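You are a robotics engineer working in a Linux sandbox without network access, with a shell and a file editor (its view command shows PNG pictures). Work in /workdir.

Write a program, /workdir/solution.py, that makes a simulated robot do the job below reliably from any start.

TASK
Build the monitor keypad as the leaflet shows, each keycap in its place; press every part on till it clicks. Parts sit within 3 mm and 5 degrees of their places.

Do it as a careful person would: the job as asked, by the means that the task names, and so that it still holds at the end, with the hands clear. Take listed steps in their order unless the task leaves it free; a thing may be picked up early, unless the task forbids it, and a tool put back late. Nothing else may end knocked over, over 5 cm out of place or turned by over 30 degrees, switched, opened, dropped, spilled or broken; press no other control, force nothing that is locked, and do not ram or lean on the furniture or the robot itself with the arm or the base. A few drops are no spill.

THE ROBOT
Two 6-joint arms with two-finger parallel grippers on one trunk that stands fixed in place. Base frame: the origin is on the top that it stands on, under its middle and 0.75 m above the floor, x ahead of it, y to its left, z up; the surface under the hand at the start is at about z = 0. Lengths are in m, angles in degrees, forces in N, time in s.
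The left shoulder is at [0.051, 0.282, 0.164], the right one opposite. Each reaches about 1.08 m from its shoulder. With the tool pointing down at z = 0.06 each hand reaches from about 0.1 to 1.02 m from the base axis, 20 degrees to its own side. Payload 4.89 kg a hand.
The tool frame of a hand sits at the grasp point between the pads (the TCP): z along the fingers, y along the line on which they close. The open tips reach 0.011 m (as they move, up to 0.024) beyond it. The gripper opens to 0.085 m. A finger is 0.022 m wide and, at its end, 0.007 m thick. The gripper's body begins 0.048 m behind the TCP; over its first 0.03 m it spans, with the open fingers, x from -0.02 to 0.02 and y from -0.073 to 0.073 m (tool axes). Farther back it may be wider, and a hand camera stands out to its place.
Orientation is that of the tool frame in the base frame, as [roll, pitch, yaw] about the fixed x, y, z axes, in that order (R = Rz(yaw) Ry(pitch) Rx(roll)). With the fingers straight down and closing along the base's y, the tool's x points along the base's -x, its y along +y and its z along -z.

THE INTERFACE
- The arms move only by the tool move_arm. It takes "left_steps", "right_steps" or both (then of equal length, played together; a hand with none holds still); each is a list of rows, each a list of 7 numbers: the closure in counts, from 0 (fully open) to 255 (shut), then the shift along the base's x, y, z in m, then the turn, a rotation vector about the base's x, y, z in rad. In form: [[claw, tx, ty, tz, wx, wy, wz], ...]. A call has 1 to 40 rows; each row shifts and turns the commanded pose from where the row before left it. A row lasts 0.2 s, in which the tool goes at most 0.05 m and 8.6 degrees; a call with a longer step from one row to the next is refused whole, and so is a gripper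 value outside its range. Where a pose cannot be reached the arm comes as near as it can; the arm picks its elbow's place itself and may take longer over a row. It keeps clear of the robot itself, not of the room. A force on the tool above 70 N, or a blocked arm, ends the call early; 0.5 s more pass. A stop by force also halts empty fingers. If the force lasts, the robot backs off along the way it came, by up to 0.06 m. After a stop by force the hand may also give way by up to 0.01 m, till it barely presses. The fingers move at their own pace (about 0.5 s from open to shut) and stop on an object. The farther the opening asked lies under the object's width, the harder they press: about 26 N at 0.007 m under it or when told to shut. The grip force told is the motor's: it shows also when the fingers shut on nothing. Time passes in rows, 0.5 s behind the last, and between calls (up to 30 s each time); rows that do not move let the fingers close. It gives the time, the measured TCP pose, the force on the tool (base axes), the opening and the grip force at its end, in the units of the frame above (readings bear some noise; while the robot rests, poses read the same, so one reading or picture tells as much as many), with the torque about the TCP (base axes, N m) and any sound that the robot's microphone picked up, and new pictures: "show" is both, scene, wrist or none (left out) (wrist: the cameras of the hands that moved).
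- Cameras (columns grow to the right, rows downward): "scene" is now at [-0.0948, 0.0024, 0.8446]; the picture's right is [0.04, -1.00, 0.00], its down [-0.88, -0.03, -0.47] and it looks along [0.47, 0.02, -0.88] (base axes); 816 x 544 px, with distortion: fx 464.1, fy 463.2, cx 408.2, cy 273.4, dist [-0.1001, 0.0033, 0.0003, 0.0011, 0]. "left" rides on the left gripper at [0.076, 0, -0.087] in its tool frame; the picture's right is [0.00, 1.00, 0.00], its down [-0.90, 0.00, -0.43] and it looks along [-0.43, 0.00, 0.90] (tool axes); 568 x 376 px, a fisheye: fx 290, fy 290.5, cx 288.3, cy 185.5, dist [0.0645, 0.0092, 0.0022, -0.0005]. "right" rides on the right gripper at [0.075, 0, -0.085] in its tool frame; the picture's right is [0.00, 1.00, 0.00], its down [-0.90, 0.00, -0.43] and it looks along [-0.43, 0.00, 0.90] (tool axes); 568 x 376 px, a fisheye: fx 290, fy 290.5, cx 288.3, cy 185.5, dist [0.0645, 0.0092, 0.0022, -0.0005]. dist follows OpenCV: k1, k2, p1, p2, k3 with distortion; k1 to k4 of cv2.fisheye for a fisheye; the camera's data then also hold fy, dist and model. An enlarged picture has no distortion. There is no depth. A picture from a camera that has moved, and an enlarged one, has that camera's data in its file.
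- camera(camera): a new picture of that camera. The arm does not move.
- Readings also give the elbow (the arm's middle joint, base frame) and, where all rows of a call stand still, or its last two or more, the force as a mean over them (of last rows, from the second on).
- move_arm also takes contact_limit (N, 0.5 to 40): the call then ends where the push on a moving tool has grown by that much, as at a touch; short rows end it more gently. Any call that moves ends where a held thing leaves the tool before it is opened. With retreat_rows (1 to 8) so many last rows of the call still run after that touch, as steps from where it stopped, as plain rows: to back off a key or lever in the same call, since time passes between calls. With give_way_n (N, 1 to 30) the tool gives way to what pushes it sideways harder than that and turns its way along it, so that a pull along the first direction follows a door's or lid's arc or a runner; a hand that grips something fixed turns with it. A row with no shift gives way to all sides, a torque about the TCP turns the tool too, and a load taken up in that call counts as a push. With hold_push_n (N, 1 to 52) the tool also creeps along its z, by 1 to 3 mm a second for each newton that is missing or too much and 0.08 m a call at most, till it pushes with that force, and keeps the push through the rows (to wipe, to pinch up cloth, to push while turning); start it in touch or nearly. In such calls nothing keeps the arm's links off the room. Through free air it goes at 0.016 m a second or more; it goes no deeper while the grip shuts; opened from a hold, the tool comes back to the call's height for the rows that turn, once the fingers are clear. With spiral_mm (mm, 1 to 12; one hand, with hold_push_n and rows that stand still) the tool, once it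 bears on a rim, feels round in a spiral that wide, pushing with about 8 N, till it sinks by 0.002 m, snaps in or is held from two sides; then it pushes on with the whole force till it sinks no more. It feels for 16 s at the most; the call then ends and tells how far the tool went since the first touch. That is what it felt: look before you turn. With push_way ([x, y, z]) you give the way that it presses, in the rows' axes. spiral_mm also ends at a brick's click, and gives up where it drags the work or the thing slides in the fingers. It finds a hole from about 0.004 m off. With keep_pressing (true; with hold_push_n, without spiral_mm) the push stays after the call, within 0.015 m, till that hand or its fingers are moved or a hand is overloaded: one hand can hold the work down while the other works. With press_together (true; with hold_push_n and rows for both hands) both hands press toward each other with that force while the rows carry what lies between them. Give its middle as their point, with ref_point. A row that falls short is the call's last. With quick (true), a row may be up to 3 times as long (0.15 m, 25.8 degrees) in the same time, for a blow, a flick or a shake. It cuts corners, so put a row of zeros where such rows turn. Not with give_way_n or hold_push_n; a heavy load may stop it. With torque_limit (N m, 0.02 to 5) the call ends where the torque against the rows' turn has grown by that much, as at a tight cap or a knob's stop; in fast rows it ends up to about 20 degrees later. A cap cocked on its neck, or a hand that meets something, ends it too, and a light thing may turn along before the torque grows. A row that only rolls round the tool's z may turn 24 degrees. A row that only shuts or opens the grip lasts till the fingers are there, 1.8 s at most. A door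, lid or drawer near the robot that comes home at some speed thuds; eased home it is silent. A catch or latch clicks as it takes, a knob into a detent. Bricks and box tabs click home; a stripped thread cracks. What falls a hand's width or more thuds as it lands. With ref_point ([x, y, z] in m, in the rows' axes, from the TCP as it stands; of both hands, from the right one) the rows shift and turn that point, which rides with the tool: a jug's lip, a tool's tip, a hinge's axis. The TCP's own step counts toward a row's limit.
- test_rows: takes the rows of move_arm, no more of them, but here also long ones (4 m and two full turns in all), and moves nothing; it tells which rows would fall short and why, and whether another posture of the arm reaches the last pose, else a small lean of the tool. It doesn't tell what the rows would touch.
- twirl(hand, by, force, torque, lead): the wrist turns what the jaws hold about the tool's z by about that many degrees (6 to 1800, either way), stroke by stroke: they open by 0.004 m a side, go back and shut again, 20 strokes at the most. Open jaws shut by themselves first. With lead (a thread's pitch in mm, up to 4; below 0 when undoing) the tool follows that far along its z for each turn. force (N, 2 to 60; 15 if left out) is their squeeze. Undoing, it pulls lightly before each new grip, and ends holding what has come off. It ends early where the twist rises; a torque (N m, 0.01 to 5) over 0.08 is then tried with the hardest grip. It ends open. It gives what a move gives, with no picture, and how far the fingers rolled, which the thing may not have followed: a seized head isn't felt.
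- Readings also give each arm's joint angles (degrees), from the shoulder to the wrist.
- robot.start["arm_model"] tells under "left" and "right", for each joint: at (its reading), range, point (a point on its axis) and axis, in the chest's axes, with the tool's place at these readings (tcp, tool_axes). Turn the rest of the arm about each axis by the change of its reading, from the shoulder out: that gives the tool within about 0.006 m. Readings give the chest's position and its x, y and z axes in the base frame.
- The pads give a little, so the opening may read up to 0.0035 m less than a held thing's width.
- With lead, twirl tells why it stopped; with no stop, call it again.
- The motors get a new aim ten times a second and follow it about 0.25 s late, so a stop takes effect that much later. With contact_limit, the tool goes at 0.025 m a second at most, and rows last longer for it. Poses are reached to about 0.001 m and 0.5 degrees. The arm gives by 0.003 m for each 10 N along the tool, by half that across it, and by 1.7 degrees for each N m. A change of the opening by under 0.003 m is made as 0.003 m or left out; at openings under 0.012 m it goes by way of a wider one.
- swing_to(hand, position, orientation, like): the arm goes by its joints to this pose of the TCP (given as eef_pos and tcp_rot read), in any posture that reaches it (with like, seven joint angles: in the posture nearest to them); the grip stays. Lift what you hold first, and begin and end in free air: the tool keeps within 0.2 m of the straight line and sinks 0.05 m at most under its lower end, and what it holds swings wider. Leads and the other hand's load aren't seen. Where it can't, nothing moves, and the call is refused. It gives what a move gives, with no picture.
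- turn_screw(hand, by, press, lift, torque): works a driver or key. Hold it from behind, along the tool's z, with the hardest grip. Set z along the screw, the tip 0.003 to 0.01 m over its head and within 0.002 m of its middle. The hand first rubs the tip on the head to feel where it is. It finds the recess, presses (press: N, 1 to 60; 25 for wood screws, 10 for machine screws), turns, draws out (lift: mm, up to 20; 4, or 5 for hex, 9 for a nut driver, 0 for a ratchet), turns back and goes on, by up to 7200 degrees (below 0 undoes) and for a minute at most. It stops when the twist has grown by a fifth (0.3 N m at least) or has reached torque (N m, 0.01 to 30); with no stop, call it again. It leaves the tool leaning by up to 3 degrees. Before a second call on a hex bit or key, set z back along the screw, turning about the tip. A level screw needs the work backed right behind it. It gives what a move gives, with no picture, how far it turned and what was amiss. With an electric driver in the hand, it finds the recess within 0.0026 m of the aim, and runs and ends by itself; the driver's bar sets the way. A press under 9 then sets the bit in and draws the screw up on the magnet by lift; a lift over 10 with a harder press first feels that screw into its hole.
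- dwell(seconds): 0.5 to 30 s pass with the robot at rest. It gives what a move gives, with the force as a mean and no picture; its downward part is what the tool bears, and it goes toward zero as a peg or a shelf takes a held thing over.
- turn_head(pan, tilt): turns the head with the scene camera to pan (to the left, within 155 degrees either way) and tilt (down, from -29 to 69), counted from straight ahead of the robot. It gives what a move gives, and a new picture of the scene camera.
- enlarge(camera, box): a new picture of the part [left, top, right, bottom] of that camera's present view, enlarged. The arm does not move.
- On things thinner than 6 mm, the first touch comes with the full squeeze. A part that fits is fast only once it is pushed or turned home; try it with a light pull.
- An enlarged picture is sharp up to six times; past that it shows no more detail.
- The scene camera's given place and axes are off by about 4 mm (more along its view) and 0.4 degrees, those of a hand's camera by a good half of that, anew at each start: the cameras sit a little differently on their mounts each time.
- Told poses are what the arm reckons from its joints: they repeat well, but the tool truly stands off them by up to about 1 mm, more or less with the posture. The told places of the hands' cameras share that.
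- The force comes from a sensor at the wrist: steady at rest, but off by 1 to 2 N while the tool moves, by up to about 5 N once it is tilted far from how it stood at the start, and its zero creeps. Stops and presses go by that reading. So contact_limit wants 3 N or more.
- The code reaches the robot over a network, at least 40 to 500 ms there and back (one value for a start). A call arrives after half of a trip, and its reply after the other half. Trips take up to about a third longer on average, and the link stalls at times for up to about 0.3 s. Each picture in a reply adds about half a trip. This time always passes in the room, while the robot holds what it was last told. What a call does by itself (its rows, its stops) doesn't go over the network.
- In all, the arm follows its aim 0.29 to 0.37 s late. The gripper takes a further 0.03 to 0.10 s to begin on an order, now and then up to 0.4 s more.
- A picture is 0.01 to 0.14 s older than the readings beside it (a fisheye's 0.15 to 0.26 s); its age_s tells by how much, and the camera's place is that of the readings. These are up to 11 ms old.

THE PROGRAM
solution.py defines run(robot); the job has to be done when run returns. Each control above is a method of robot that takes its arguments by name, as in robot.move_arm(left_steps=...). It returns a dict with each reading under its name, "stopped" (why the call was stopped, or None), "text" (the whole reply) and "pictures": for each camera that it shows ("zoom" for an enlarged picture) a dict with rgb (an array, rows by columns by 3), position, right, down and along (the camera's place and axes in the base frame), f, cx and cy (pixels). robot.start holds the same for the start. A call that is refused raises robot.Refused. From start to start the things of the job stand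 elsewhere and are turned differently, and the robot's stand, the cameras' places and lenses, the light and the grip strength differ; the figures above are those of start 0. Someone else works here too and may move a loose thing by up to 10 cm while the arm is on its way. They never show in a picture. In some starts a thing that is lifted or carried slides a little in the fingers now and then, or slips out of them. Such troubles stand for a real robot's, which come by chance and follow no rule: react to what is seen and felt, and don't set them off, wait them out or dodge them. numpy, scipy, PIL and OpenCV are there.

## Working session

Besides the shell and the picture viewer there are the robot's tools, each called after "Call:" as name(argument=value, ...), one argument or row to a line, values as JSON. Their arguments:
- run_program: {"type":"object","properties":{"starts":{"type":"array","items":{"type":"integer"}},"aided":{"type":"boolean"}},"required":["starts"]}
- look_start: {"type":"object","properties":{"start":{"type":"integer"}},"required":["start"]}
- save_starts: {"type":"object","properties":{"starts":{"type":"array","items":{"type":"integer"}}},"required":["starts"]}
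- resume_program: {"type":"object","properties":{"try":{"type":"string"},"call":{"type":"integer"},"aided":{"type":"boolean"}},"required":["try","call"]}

Start 0 reads:
time_s: 0.0
left_eef_pos: [0.5468, 0.2537, 0.2553]
left_tcp_rot: [180.0, 0.0, 180.0]
left_wrist_force: [0.0, 0.0, 0.0]
left_torque: [0.0, 0.0, 0.0]
left_grip_width: 0.0852
left_gripper_force: 0.0
left_joint angles: [3.8, 2.1, 0.0, 101.4, 103.5, 90.0, 3.8]
left_elbow: [0.075, 0.4119, 0.589]
right_eef_pos: [0.5036, -0.2468, 0.2732]
right_tcp_rot: [180.0, -0.1, 180.0]
right_wrist_force: [0.0, 0.0, 0.0]
right_torque: [0.0, 0.0, 0.0]
right_grip_width: 0.0852
right_gripper_force: 0.0
right_joint angles: [5.0, -3.8, 0.0, 104.4, 100.6, 90.0, 5.0]
right_elbow: [0.0321, -0.4149, 0.588]
chest position: [0.0, 0.0002, 0.1641]
chest axes: [[1.0, 0.0, 0.0], [0.0, 1.0, 0.0], [0.0, 0.0, 1.0]]
head pan, tilt: [2.1, 61.7]
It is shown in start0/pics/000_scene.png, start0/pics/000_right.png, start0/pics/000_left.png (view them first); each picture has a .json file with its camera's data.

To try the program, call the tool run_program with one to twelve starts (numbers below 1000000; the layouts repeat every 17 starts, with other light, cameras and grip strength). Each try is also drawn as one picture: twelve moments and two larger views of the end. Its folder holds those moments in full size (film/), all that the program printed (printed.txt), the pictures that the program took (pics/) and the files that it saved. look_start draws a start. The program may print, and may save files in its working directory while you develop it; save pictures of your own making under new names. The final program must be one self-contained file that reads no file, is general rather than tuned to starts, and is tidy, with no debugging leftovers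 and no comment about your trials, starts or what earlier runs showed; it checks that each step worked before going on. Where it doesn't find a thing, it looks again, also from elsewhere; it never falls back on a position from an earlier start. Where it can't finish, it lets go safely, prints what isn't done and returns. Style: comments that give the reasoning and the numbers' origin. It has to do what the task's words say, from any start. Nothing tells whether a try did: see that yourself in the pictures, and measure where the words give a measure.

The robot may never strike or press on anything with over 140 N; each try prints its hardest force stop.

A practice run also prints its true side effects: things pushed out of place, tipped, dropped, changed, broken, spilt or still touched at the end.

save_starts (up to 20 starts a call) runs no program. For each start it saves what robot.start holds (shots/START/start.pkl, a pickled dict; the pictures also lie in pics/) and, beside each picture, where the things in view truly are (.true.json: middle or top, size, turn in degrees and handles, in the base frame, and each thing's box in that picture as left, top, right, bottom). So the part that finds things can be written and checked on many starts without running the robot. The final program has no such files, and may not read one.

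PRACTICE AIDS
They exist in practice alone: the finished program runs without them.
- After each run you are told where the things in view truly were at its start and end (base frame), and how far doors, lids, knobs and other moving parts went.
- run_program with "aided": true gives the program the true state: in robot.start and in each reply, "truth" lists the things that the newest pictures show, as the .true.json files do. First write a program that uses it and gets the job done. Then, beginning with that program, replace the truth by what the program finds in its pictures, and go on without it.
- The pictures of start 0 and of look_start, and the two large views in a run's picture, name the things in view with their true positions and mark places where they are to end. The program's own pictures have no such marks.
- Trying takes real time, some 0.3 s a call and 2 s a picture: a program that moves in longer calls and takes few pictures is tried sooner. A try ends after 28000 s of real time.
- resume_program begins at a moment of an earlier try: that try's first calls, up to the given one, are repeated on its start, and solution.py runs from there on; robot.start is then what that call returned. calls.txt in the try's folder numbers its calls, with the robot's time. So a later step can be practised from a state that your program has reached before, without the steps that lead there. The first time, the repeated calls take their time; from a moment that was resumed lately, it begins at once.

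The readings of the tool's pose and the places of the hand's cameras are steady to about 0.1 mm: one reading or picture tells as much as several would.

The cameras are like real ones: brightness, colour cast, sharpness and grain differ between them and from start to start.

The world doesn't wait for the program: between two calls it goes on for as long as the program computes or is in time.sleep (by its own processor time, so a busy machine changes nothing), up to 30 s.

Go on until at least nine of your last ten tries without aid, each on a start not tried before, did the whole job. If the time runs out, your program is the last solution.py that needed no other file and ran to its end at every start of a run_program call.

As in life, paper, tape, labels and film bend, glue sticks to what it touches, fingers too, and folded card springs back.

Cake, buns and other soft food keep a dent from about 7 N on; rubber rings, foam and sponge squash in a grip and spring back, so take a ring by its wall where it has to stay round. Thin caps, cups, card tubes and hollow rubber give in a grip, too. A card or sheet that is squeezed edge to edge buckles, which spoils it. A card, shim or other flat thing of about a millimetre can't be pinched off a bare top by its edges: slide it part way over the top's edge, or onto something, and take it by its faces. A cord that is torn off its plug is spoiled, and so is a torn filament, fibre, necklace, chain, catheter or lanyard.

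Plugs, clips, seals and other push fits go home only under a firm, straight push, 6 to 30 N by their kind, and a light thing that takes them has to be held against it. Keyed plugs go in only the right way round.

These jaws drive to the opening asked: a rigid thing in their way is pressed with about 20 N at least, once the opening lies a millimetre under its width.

```bash
cd /workdir; ls -laR . | head -50; cat start0/pics/*.json; nproc; free -g; python3 -V; pip list 2>/dev/null
```

```text
.:
total 16
drwxr-xr-x  4 agent agent 4096 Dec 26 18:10 .
drwxr-xr-x 22 root  root  4096 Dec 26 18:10 ..
drwxr-xr-x  2 agent agent 4096 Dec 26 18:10 pics
drwxr-xr-x  3 agent agent 4096 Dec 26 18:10 start0

./pics:
total 8
drwxr-xr-x 2 agent agent 4096 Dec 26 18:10 .
drwxr-xr-x 4 agent agent 4096 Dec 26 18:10 ..

./start0:
total 12
drwxr-xr-x 3 agent agent 4096 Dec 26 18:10 .
drwxr-xr-x 4 agent agent 4096 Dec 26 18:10 ..
drwxr-xr-x 2 agent agent 4096 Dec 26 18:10 pics

./start0/pics:
total 1092
drwxr-xr-x 2 agent agent   4096 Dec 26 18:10 .
drwxr-xr-x 3 agent agent   4096 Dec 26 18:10 ..
-rw-r--r-- 1 agent agent    268 Jan  1  1970 000_left.json
-rw-r--r-- 1 agent agent 269763 Jan  1  1970 000_left.png
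-rw-r--r-- 1 agent agent    272 Jan  1  1970 000_right.json
-rw-r--r-- 1 agent agent 263526 Jan  1  1970 000_right.png
-rw-r--r-- 1 agent agent    277 Jan  1  1970 000_scene.json
-rw-r--r-- 1 agent agent 557812 Jan  1  1970 000_scene.png
{"position": [0.4704, 0.2524, 0.3419], "right": [-0.0003, 1.0, 0.0], "down": [0.9028, 0.0003, 0.4301], "along": [0.4301, 0.0002, -0.9028], "f": 290.0, "cx": 288.3, "cy": 185.5, "fy": 290.5, "dist": [0.0645, 0.0092, 0.0022, -0.0005], "model": "fisheye", "age_s": 0.196}{"position": [0.4289, -0.2468, 0.3586], "right": [0.0005, 1.0, 0.0008], "down": [0.9036, -0.0008, 0.4284], "along": [0.4284, 0.0006, -0.9036], "f": 290.0, "cx": 288.3, "cy": 185.5, "fy": 290.5, "dist": [0.0645, 0.0092, 0.0022, -0.0005], "model": "fisheye", "age_s": 0.156}{"position": [-0.0948, 0.0024, 0.8446], "right": [0.0368, -0.9993, 0.0], "down": [-0.8796, -0.0324, -0.4746], "along": [0.4743, 0.0175, -0.8802], "f": 464.1, "cx": 408.2, "cy": 273.4, "fy": 463.2, "dist": [-0.1001, 0.0033, 0.0003, 0.0011, 0], "model": "radial", "age_s": 0.022}2
               total        used        free      shared  buff/cache   available
Mem:               3           0           3           0           0           3
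Swap:              0           0           0
Python 3.13.15
```

View /workdir/start0/pics/000_scene.png

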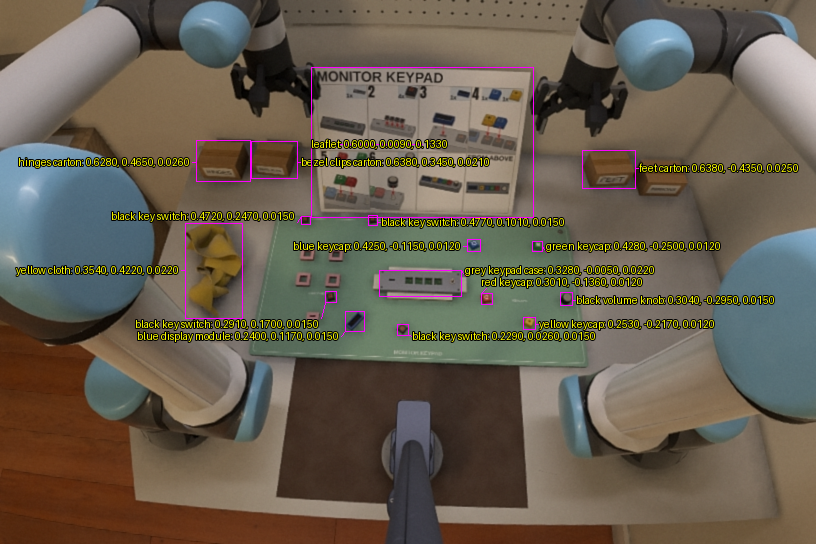

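View /workdir/start0/pics/000_right.png

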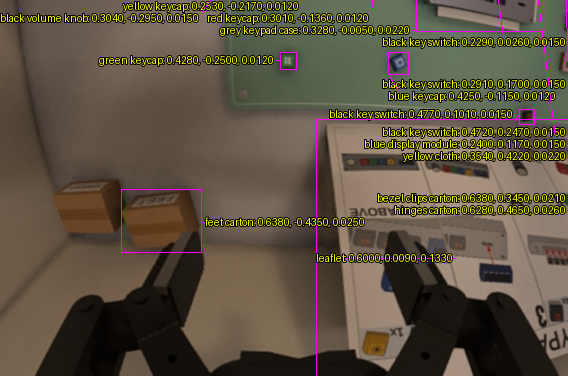

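View /workdir/start0/pics/000_left.png

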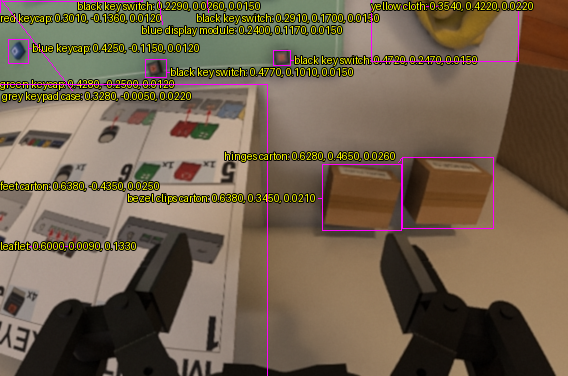

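Call:
save_starts(
  starts=[0,1,2,3,4,5,6,7,8,9,10,11,12,13,14,15,16],
)

```text
shots/0: start.pkl, pics/000_scene.true.json, pics/000_right.true.json, pics/000_left.true.json
shots/1: start.pkl, pics/000_scene.true.json, pics/000_right.true.json, pics/000_left.true.json
shots/2: start.pkl, pics/000_scene.true.json, pics/000_right.true.json, pics/000_left.true.json
shots/3: start.pkl, pics/000_scene.true.json, pics/000_right.true.json, pics/000_left.true.json
shots/4: start.pkl, pics/000_scene.true.json, pics/000_right.true.json, pics/000_left.true.json
shots/5: start.pkl, pics/000_scene.true.json, pics/000_right.true.json, pics/000_left.true.json
shots/6: start.pkl, pics/000_scene.true.json, pics/000_right.true.json, pics/000_left.true.json
shots/7: start.pkl, pics/000_scene.true.json, pics/000_right.true.json, pics/000_left.true.json
shots/8: start.pkl, pics/000_scene.true.json, pics/000_right.true.json, pics/000_left.true.json
shots/9: start.pkl, pics/000_scene.true.json, pics/000_right.true.json, pics/000_left.true.json
shots/10: start.pkl, pics/000_scene.true.json, pics/000_right.true.json, pics/000_left.true.json
shots/11: start.pkl, pics/000_scene.true.json, pics/000_right.true.json, pics/000_left.true.json
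shots/12: start.pkl, pics/000_scene.true.json, pics/000_right.true.json, pics/000_left.true.json
shots/13: start.pkl, pics/000_scene.true.json, pics/000_right.true.json, pics/000_left.true.json
shots/14: start.pkl, pics/000_scene.true.json, pics/000_right.true.json, pics/000_left.true.json
shots/15: start.pkl, pics/000_scene.true.json, pics/000_right.true.json, pics/000_left.true.json
shots/16: start.pkl, pics/000_scene.true.json, pics/000_right.true.json, pics/000_left.true.json
```

```bash
cd /workdir; cat > solution.py <<'EOF'
import numpy as np, pickle
from PIL import Image
def run(robot):
    s = robot.start
    print({k:(v if k not in('pictures',) else None) for k,v in s.items()})
    for i,b in enumerate([[300,60,540,220],[310,80,420,153],[410,80,530,160],[310,145,420,218],[410,145,530,225],[355,240,491,331],[270,230,406,335],[450,230,586,335]]):
        r = robot.enlarge(camera='scene', box=b)
        print({k:(v if k!='rgb' else v.shape) for k,v in r['pictures']['zoom'].items()})
    print(r['text'])
    print(dir(robot))
EOF
```

```text
(no output)
```

Call:
run_program(
  starts=[0],
  aided=true,
)

```text
start 0: the program ran to its end; ended at 1 s after 8 calls; force stops 0; side effects: none; picture: runs/002_start0/film.png
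truly, at the start (base frame, m): black key switch middle [0.472, 0.247, 0.015], turned 97.0 degrees; black key switch middle [0.477, 0.101, 0.015], turned -78.0 degrees; black key switch middle [0.229, 0.026, 0.015], turned -125.0 degrees; black key switch middle [0.291, 0.17, 0.015], turned 18.0 degrees; yellow keycap middle [0.253, -0.217, 0.012], turned -117.0 degrees; blue keycap middle [0.425, -0.115, 0.012], turned 30.0 degrees; green keycap middle [0.428, -0.25, 0.012], turned -95.0 degrees; red keycap middle [0.301, -0.136, 0.012], turned -76.0 degrees; blue display module middle [0.24, 0.117, 0.015], turned -38.0 degrees; black volume knob middle [0.304, -0.295, 0.015], turned -38.0 degrees; bezel clips carton middle [0.638, 0.345, 0.021], turned -96.0 degrees; leaflet middle [0.6, 0.009, 0.133], turned -89.0 degrees; hinges carton middle [0.628, 0.465, 0.026], turned -93.0 degrees; feet carton middle [0.638, -0.435, 0.025], turned -83.0 degrees; yellow cloth middle [0.354, 0.422, 0.022], its own corners [[0.244, 0.391, 0.001], [0.368, 0.385, 0.001], [0.398, 0.502, 0.001], [0.325, 0.368, 0.022]], 18% lying open; grey keypad case middle [0.328, -0.005, 0.022], turned -90.0 degrees
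truly, at the end (base frame, m): black key switch middle [0.472, 0.247, 0.015], turned 97.0 degrees; black key switch middle [0.477, 0.101, 0.015], turned -78.0 degrees; black key switch middle [0.229, 0.026, 0.015], turned -125.0 degrees; black key switch middle [0.291, 0.17, 0.015], turned 18.0 degrees; yellow keycap middle [0.253, -0.217, 0.012], turned -117.0 degrees; blue keycap middle [0.425, -0.115, 0.012], turned 30.0 degrees; green keycap middle [0.428, -0.25, 0.012], turned -95.0 degrees; red keycap middle [0.301, -0.136, 0.012], turned -76.0 degrees; blue display module middle [0.24, 0.117, 0.015], turned -38.0 degrees; black volume knob middle [0.304, -0.295, 0.015], turned -38.0 degrees; bezel clips carton middle [0.638, 0.345, 0.021], turned -96.0 degrees; leaflet middle [0.6, 0.009, 0.133], turned -89.0 degrees; hinges carton middle [0.628, 0.465, 0.026], turned -93.0 degrees; feet carton middle [0.638, -0.435, 0.025], turned -83.0 degrees; yellow cloth middle [0.354, 0.422, 0.022], its own corners [[0.244, 0.391, 0.001], [0.368, 0.385, 0.001], [0.398, 0.502, 0.001], [0.325, 0.368, 0.022]], 18% lying open; grey keypad case middle [0.328, -0.005, 0.022], turned -90.0 degrees
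 0.    ]), 'down': array([-0.8796, -0.0324, -0.4746]), 'along': array([ 0.4743,  0.0175, -0.8802]), 'f': 1505.6, 'cx': 368.7, 'cy': 715.5, 'age_s': 0.025, 'rgb': (542, 816, 3)}
{'position': array([-0.0948,  0.0024,  0.8446]), 'right': array([ 0.0368, -0.9993,  0.    ]), 'down': array([-0.8796, -0.0324, -0.4746]), 'along': array([ 0.4743,  0.0175, -0.8802]), 'f': 3268.9, 'cx': 720.5, 'cy': 1397.6, 'age_s': 0.022, 'rgb': (542, 816, 3)}
{'position': array([-0.0948,  0.0024,  0.8446]), 'right': array([ 0.0368, -0.9993,  0.    ]), 'down': array([-0.8796, -0.0324, -0.4746]), 'along': array([ 0.4743,  0.0175, -0.8802]), 'f': 2977.1, 'cx': 2.3, 'cy': 1275.3, 'age_s': 0.052, 'rgb': (542, 816, 3)}
{'position': array([-0.0948,  0.0024,  0.8446]), 'right': array([ 0.0368, -0.9993,  0.    ]), 'down': array([-0.8796, -0.0324, -0.4746]), 'along': array([ 0.4743,  0.0175, -0.8802]), 'f': 3360.7, 'cx': 725.5, 'cy': 944.0, 'age_s': 0.048, 'rgb': (542, 816, 3)}
{'position': array([-0.0948,  0.0024,  0.8446]), 'right': array([ 0.0368, -0.9993,  0.    ]), 'down': array([-0.8796, -0.0324, -0.4746]), 'along': array([ 0.4743,  0.0175, -0.8802]), 'f': 3067.3, 'cx': -6.2, 'cy': 862.8, 'age_s': 0.022, 'rgb': (542, 816, 3)}
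{'position': array([-0.0948,  0.0024,  0.8446]), 'right': array([ 0.0368, -0.9993,  0.    ]), 'down': array([-0.8796, -0.0324, -0.4746]), 'along': array([ 0.4743,  0.0175, -0.8802]), 'f': 2747.4, 'cx': 319.8, 'cy': 198.8, 'age_s': 0.028, 'rgb': (542, 816, 3)}
{'position': array([-0.0948,  0.0024,  0.8446]), 'right': array([ 0.0368, -0.9993,  0.    ]), 'down': array([-0.8796, -0.0324, -0.4746]), 'along': array([ 0.4743,  0.0175, -0.8802]), 'f': 2363.1, 'cx': 769.4, 'cy': 223.9, 'age_s': 0.025, 'rgb': (542, 816, 3)}
{'position': array([-0.0948,  0.0024,  0.8446]), 'right': array([ 0.0368, -0.9993,  0.    ]), 'down': array([-0.8796, -0.0324, -0.4746]), 'along': array([ 0.4743,  0.0175, -0.8802]), 'f': 2352.5, 'cx': -155.7, 'cy': 223.9, 'age_s': 0.021, 'rgb': (542, 816, 3)}
5.07 times; it has an f, cx and cy of its own
['Refused', '__class__', '__delattr__', '__dict__', '__dir__', '__doc__', '__eq__', '__firstlineno__', '__format__', '__ge__', '__getattr__', '__getattribute__', '__getstate__', '__gt__', '__hash__', '__init__', '__init_subclass__', '__le__', '__lt__', '__module__', '__ne__', '__new__', '__reduce__', '__reduce_ex__', '__repr__', '__setattr__', '__sizeof__', '__static_attributes__', '__str__', '__subclasshook__', '__weakref__', '_answer', '_n', 'start']
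```

```bash
cd /workdir; ls -R runs | head -60; head -c 9000 runs/002_start0/printed.txt; echo; cat shots/0/pics/000_scene.true.json
```

```text
runs:
002_start0

runs/002_start0:
calls.txt
film
film.png
pics
printed.txt
solution.py

runs/002_start0/film:
00_0s.png
01_0s.png
02_0s.png
03_0s.png
04_0s.png
05_0s.png
06_1s.png
07_1s.png
08_1s.png
09_1s.png
10_1s.png
11_1s.png

runs/002_start0/pics:
000_left.json
000_left.png
000_right.json
000_right.png
000_scene.json
000_scene.png
001_zoom.json
001_zoom.png
002_zoom.json
002_zoom.png
003_zoom.json
003_zoom.png
004_zoom.json
004_zoom.png
005_zoom.json
005_zoom.png
006_zoom.json
006_zoom.png
007_zoom.json
007_zoom.png
008_zoom.json
008_zoom.png
{'stopped': None, 'text': 'time_s: 0.0\nleft_eef_pos: [0.5468, 0.2537, 0.2553]\nleft_tcp_rot: [180.0, 0.0, 180.0]\nleft_wrist_force: [0.0, 0.0, 0.0]\nleft_torque: [0.0, 0.0, 0.0]\nleft_grip_width: 0.0852\nleft_gripper_force: 0.0\nleft_joint angles: [3.8, 2.1, 0.0, 101.4, 103.5, 90.0, 3.8]\nleft_elbow: [0.075, 0.4119, 0.589]\nright_eef_pos: [0.5036, -0.2468, 0.2732]\nright_tcp_rot: [180.0, -0.1, 180.0]\nright_wrist_force: [0.0, 0.0, 0.0]\nright_torque: [0.0, 0.0, 0.0]\nright_grip_width: 0.0852\nright_gripper_force: 0.0\nright_joint angles: [5.0, -3.8, 0.0, 104.4, 100.6, 90.0, 5.0]\nright_elbow: [0.0321, -0.4149, 0.588]\nchest position: [0.0, 0.0002, 0.1641]\nchest axes: [[1.0, 0.0, 0.0], [0.0, 1.0, 0.0], [0.0, 0.0, 1.0]]\nhead pan, tilt: [2.1, 61.7]', 'time_s': 0.0, 'left_eef_pos': [0.5468, 0.2537, 0.2553], 'left_tcp_rot': [180.0, 0.0, 180.0], 'left_wrist_force': [0.0, 0.0, 0.0], 'left_torque': [0.0, 0.0, 0.0], 'left_grip_width': 0.0852, 'left_gripper_force': 0.0, 'left_joint angles': [3.8, 2.1, 0.0, 101.4, 103.5, 90.0, 3.8], 'left_elbow': [0.075, 0.4119, 0.589], 'right_eef_pos': [0.5036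, -0.2468, 0.2732], 'right_tcp_rot': [180.0, -0.1, 180.0], 'right_wrist_force': [0.0, 0.0, 0.0], 'right_torque': [0.0, 0.0, 0.0], 'right_grip_width': 0.0852, 'right_gripper_force': 0.0, 'right_joint angles': [5.0, -3.8, 0.0, 104.4, 100.6, 90.0, 5.0], 'right_elbow': [0.0321, -0.4149, 0.588], 'chest position': [0.0, 0.0002, 0.1641], 'chest axes': [[1.0, 0.0, 0.0], [0.0, 1.0, 0.0], [0.0, 0.0, 1.0]], 'head pan, tilt': [2.1, 61.7], 'truth': [{'name': 'black key switch', 'centre': [0.472, 0.247, 0.015], 'size': [0.016, 0.016, 0.016], 'yaw': 97.0, 'tilt': 0, 'foot_top_z': [0.007, 0.023]}, {'name': 'black key switch', 'centre': [0.477, 0.101, 0.015], 'size': [0.016, 0.016, 0.016], 'yaw': -78.0, 'tilt': 0, 'foot_top_z': [0.007, 0.023]}, {'name': 'black key switch', 'centre': [0.229, 0.026, 0.015], 'size': [0.016, 0.016, 0.016], 'yaw': -125.0, 'tilt': 0, 'foot_top_z': [0.007, 0.023]}, {'name': 'black key switch', 'centre': [0.291, 0.17, 0.015], 'size': [0.016, 0.016, 0.016], 'yaw': 18.0, 'tilt': 0, 'foot_top_z': [0.007, 0.023]}, {'name': 'yellow keycap', 'centre': [0.253, -0.217, 0.012], 'size': [0.018, 0.018, 0.01], 'yaw': -117.0, 'tilt': 0, 'foot_top_z': [0.007, 0.017]}, {'name': 'blue keycap', 'centre': [0.425, -0.115, 0.012], 'size': [0.018, 0.018, 0.01], 'yaw': 30.0, 'tilt': 0, 'foot_top_z': [0.007, 0.017]}, {'name': 'green keycap', 'centre': [0.428, -0.25, 0.012], 'size': [0.018, 0.018, 0.01], 'yaw': -95.0, 'tilt': 0, 'foot_top_z': [0.007, 0.017]}, {'name': 'red keycap', 'centre': [0.301, -0.136, 0.012], 'size': [0.018, 0.018, 0.01], 'yaw': -76.0, 'tilt': 0, 'foot_top_z': [0.007, 0.017]}, {'name': 'blue display module', 'centre': [0.24, 0.117, 0.015], 'size': [0.036, 0.016, 0.015], 'yaw': -38.0, 'tilt': 0, 'foot_top_z': [0.007, 0.022]}, {'name': 'black volume knob', 'centre':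 [0.304, -0.295, 0.015], 'size': [0.02, 0.02, 0.016], 'yaw': -38.0, 'tilt': 0, 'foot_top_z': [0.007, 0.023]}, {'name': 'bezel clips carton', 'centre': [0.638, 0.345, 0.021], 'size': [0.085, 0.066, 0.041], 'yaw': -96.0, 'tilt': 0, 'foot_top_z': [0.0, 0.041]}, {'name': 'leaflet', 'centre': [0.6, 0.009, 0.133], 'size': [0.42, 0.193, 0.265], 'yaw': -89.0, 'tilt': 0, 'foot_top_z': [0.0, 0.265]}, {'name': 'hinges carton', 'centre': [0.628, 0.465, 0.026], 'size': [0.095, 0.072, 0.051], 'yaw': -93.0, 'tilt': 0, 'foot_top_z': [0.0, 0.051]}, {'name': 'feet carton', 'centre': [0.638, -0.435, 0.025], 'size': [0.091, 0.064, 0.05], 'yaw': -83.0, 'tilt': 0, 'foot_top_z': [0.0, 0.05]}, {'name': 'yellow cloth', 'centre': [0.354, 0.422, 0.022], 'corners': [[0.242, 0.396, 0.014], [0.244, 0.391, 0.001], [0.442, 0.422, 0.023], [0.426, 0.495, 0.002]], 'top_z': 0.076, 'own_corners': [[0.244, 0.391, 0.001], [0.368, 0.385, 0.001], [0.398, 0.502, 0.001], [0.325, 0.368, 0.022]], 'lies_open': 0.18}, {'name': 'grey keypad case', 'centre': [0.328, -0.005, 0.022], 'size': [0.16, 0.044, 0.03], 'yaw': -90.0, 'tilt': 0, 'foot_top_z': [0.007, 0.037]}], 'pictures': None, 'arm_model': {'left': {'at': [3.76, 2.07, 0.0, 101.43, 103.53, 89.97, 3.77], 'range': [[-170.0, 170.0], [-95.0, 112.0], [0.0, 0.0], [2.0, 164.0], [-66.0, 273.0], [-170.0, 170.0], [-175.0, 175.0]], 'point': [[0.06, 0.42, 0.0], [0.0509, 0.2823, 0.0], [0.0509, 0.2823, 0.0], [0.0749, 0.412, 0.4248], [0.4552, 0.387, 0.3333], [0.4469, 0.2603, 0.3333], [0.5467, 0.2537, 0.2333]], 'axis': [[0.0, 0.0, -1.0], [0.0656, 0.9978, 0.0], [0.0, 0.0, 0.0], [0.0656, 0.9978, 0.0], [-0.0656, -0.9978, 0.0], [0.9978, -0.0656, 0.0005], [-0.0004, 0.0005, 1.0]], 'slides': [False, False, False, False, False, False, False], 'tcp': [0.5468, 0.2536, 0.0913], 'tool_axes':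 [[-1.0, -0.0002, -0.0004], [-0.0002, 1.0, -0.0005], [0.0004, -0.0005, -1.0]]}, 'right': {'at': [4.97, -3.77, 0.0, 104.43, 100.59, 89.99, 4.99], 'range': [[-170.0, 170.0], [-95.0, 112.0], [0.0, 0.0], [2.0, 164.0], [-66.0, 273.0], [-170.0, 170.0], [-175.0, 175.0]], 'point': [[0.06, -0.42, 0.0], [0.048, -0.2825, 0.0], [0.048, -0.2825, 0.0], [0.0316, -0.4154, 0.4241], [0.4154, -0.3821, 0.3516], [0.4043, -0.2555, 0.3516], [0.5038, -0.2469, 0.2514]], 'axis': [[0.0, 0.0, 1.0], [-0.0866, 0.9962, 0.0], [0.0, 0.0, 0.0], [-0.0866, 0.9962, 0.0], [0.0866, -0.9962, 0.0], [-0.9962, -0.0866, 0.0014], [-0.0014, 0.0001, -1.0]], 'slides': [False, False, False, False, False, False, False], 'tcp': [0.5036, -0.2469, 0.1094], 'tool_axes': [[-1.0, 0.0003, 0.0014], [0.0003, 1.0, 0.0001], [-0.0014, 0.0001, -1.0]]}}}
{'position': array([-0.0948,  0.0024,  0.8446]), 'right': array([ 0.0368, -0.9993,  0.    ]), 'down': array([-0.8796, -0.0324, -0.4746]), 'along': array([ 0.4743,  0.0175, -0.8802]), 'f': 1505.6, 'cx': 368.7, 'cy': 715.5, 'age_s': 0.025, 'rgb': (542, 816, 3)}
{'position': array([-0.0948,  0.0024,  0.8446]), 'right': array([ 0.0368, -0.9993,  0.    ]), 'down': array([-0.8796, -0.0324, -0.4746]), 'along': array([ 0.4743,  0.0175, -0.8802]), 'f': 3268.9, 'cx': 720.5, 'cy': 1397.6, 'age_s': 0.022, 'rgb': (542, 816, 3)}
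{'position': array([-0.0948,  0.0024,  0.8446]), 'right': array([ 0.0368, -0.9993,  0.    ]), 'down': array([-0.8796, -0.0324, -0.4746]), 'along': array([ 0.4743,  0.0175, -0.8802]), 'f': 2977.1, 'cx': 2.3, 'cy': 1275.3, 'age_s': 0.052, 'rgb': (542, 816, 3)}
{'position': array([-0.0948,  0.0024,  0.8446]), 'right': array([ 0.0368, -0.9993,  0.    ]), 'down': array([-0.8796, -0.0324, -0.4746]), 'along': array([ 0.4743,  0.0175, -0.8802]), 'f': 3360.7, 'cx': 725.5, 'cy': 944.0, 'age_s': 0.048, 'rgb': (542, 816, 3)}
{'position': array([-0.0948,  0.0024,  0.8446]), 'right': array([ 0.0368, -0.9993,  0.    ]), 'down': array([-0.8796, -0.0324, -0.4746]), 'along': array([ 0.4743,  0.0175, -0.8802]), 'f': 3067.3, 'cx': -6.2, 'cy': 862.8, 'age_s': 0.022, 'rgb': (542, 816, 3)}
{'position': array([-0.0948,  0.0024,  0.8446]), 'right': array([ 0.0368, -0.9993,  0.    ]), 'down': array([-0.8796, -0.0324, -0.4746]), 'along': array([ 0.4743,  0.0175, -0.8802]), 'f': 2747.4, 'cx': 319.8, 'cy': 198.8, 'age_s': 0.028, 'rgb': (542, 816, 3)}
{'position': array([-0.0948,  0.0024,  0.8446]), 'right': array([ 0.0368, -0.9993,  0.    ]), 'down': array([-0.8796, -0.0324, -0.4746]), 'along': array([ 0.4743,  0.0175, -0.8802]), 'f': 2363.1, 'cx': 769.4, 'cy': 223.9, 'age_s': 0.025, 'rgb': (542, 816, 3)}
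{'position': array([-0.0948,  0.0024,  0.8446]), 'right': array([ 0.0368, -0.9993,  0.    ]), 'down': array([-0.8796, -0.0324, -0.4746]), 'along': array([ 0.4743,  0.0175, -0.8802]), 'f': 2352.5, 'cx': -155.7, 'cy': 223.9, 'age_s': 0.021, 'rgb': (542, 816, 3)}
5.07 times; it has an f, cx and cy of its own
['Refused', '__class__', '__delattr__', '__dict__', '__dir__', '__doc__', '__eq__', '__firstlineno__', '__format__', '__ge__', '__getattr__', '__getattribute__', '__getstate__', '__gt__', '__hash__', '__init__', '__init_subclass__', '__le__', '__lt__', '__module__', '__ne__', '__new__', '__reduce__', '__reduce_ex__', '__repr__', '__setattr__', '__sizeof__', '__static_attributes__', '__str__', '__subclasshook__', '__weakref__', '_answer', '_n', 'start']

{"time_s": 0.0, "things": [{"name": "black key switch", "centre": [0.472, 0.247, 0.015], "size": [0.016, 0.016, 0.016], "yaw": 97.0, "tilt": 0, "foot_top_z": [0.007, 0.023], "box": [301, 216, 310, 224]}, {"name": "black key switch", "centre": [0.477, 0.101, 0.015], "size": [0.016, 0.016, 0.016], "yaw": -78.0, "tilt": 0, "foot_top_z": [0.007, 0.023], "box": [368, 215, 377, 225]}, {"name": "black key switch", "centre": [0.229, 0.026, 0.015], "size": [0.016, 0.016, 0.016], "yaw": -125.0, "tilt": 0, "foot_top_z": [0.007, 0.023], "box": [397, 324, 408, 335]}, {"name": "black key switch", "centre": [0.291, 0.17, 0.015], "size": [0.016, 0.016, 0.016], "yaw": 18.0, "tilt": 0, "foot_top_z": [0.007, 0.023], "box": [325, 291, 336, 302]}, {"name": "yellow keycap", "centre": [0.253, -0.217, 0.012], "size": [0.018, 0.018, 0.01], "yaw": -117.0, "tilt": 0, "foot_top_z": [0.007, 0.017], "box": [523, 317, 535, 329]}, {"name": "blue keycap", "centre": [0.425, -0.115, 0.012], "size": [0.018, 0.018, 0.01], "yaw": 30.0, "tilt": 0, "foot_top_z":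 [0.007, 0.017], "box": [467, 239, 480, 251]}, {"name": "green keycap", "centre": [0.428, -0.25, 0.012], "size": [0.018, 0.018, 0.01], "yaw": -95.0, "tilt": 0, "foot_top_z": [0.007, 0.017], "box": [532, 241, 542, 251]}, {"name": "red keycap", "centre": [0.301, -0.136, 0.012], "size": [0.018, 0.018, 0.01], "yaw": -76.0, "tilt": 0, "foot_top_z": [0.007, 0.017], "box": [481, 293, 492, 304]}, {"name": "blue display module", "centre": [0.24, 0.117, 0.015], "size": [0.036, 0.016, 0.015], "yaw": -38.0, "tilt": 0, "foot_top_z": [0.007, 0.022], "box": [345, 311, 364, 331]}, {"name": "black volume knob", "centre": [0.304, -0.295, 0.015], "size": [0.02, 0.02, 0.016], "yaw": -38.0, "tilt": 0, "foot_top_z": [0.007, 0.023], "box": [560, 292, 572, 305]}, {"name": "bezel clips carton", "centre": [0.638, 0.345, 0.021], "size": [0.085, 0.066, 0.041], "yaw": -96.0, "tilt": 0, "foot_top_z": [0.0, 0.041], "box": [251, 141, 297, 178]}, {"name": "leaflet", "centre": [0.6, 0.009, 0.133], "size": [0.42, 0.193, 0.265], "yaw": -89.0, "tilt": 0, "foot_top_z": [0.0, 0.265], "box": [311, 67, 533, 217]}, {"name": "hinges carton", "centre": [0.628, 0.465, 0.026], "size": [0.095, 0.072, 0.051], "yaw": -93.0, "tilt": 0, "foot_top_z": [0.0, 0.051], "box": [196, 140, 250, 181]}, {"name": "feet carton", "centre": [0.638, -0.435, 0.025], "size": [0.091, 0.064, 0.05], "yaw": -83.0, "tilt": 0, "foot_top_z": [0.0, 0.05], "box": [582, 150, 635, 188]}, {"name": "yellow cloth", "centre": [0.354, 0.422, 0.022], "corners": [[0.242, 0.396, 0.014], [0.244, 0.391, 0.001], [0.442, 0.422, 0.023], [0.426, 0.495, 0.002]], "top_z": 0.076, "own_corners": [[0.244, 0.391, 0.001], [0.368, 0.385, 0.001], [0.398, 0.502, 0.001], [0.325, 0.368, 0.022]], "lies_open": 0.18, "box": [185, 223, 242, 318]}, {"name": "grey keypad case", "centre":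 [0.328, -0.005, 0.022], "size": [0.16, 0.044, 0.03], "yaw": -90.0, "tilt": 0, "foot_top_z": [0.007, 0.037], "box": [379, 270, 461, 296]}]}
```

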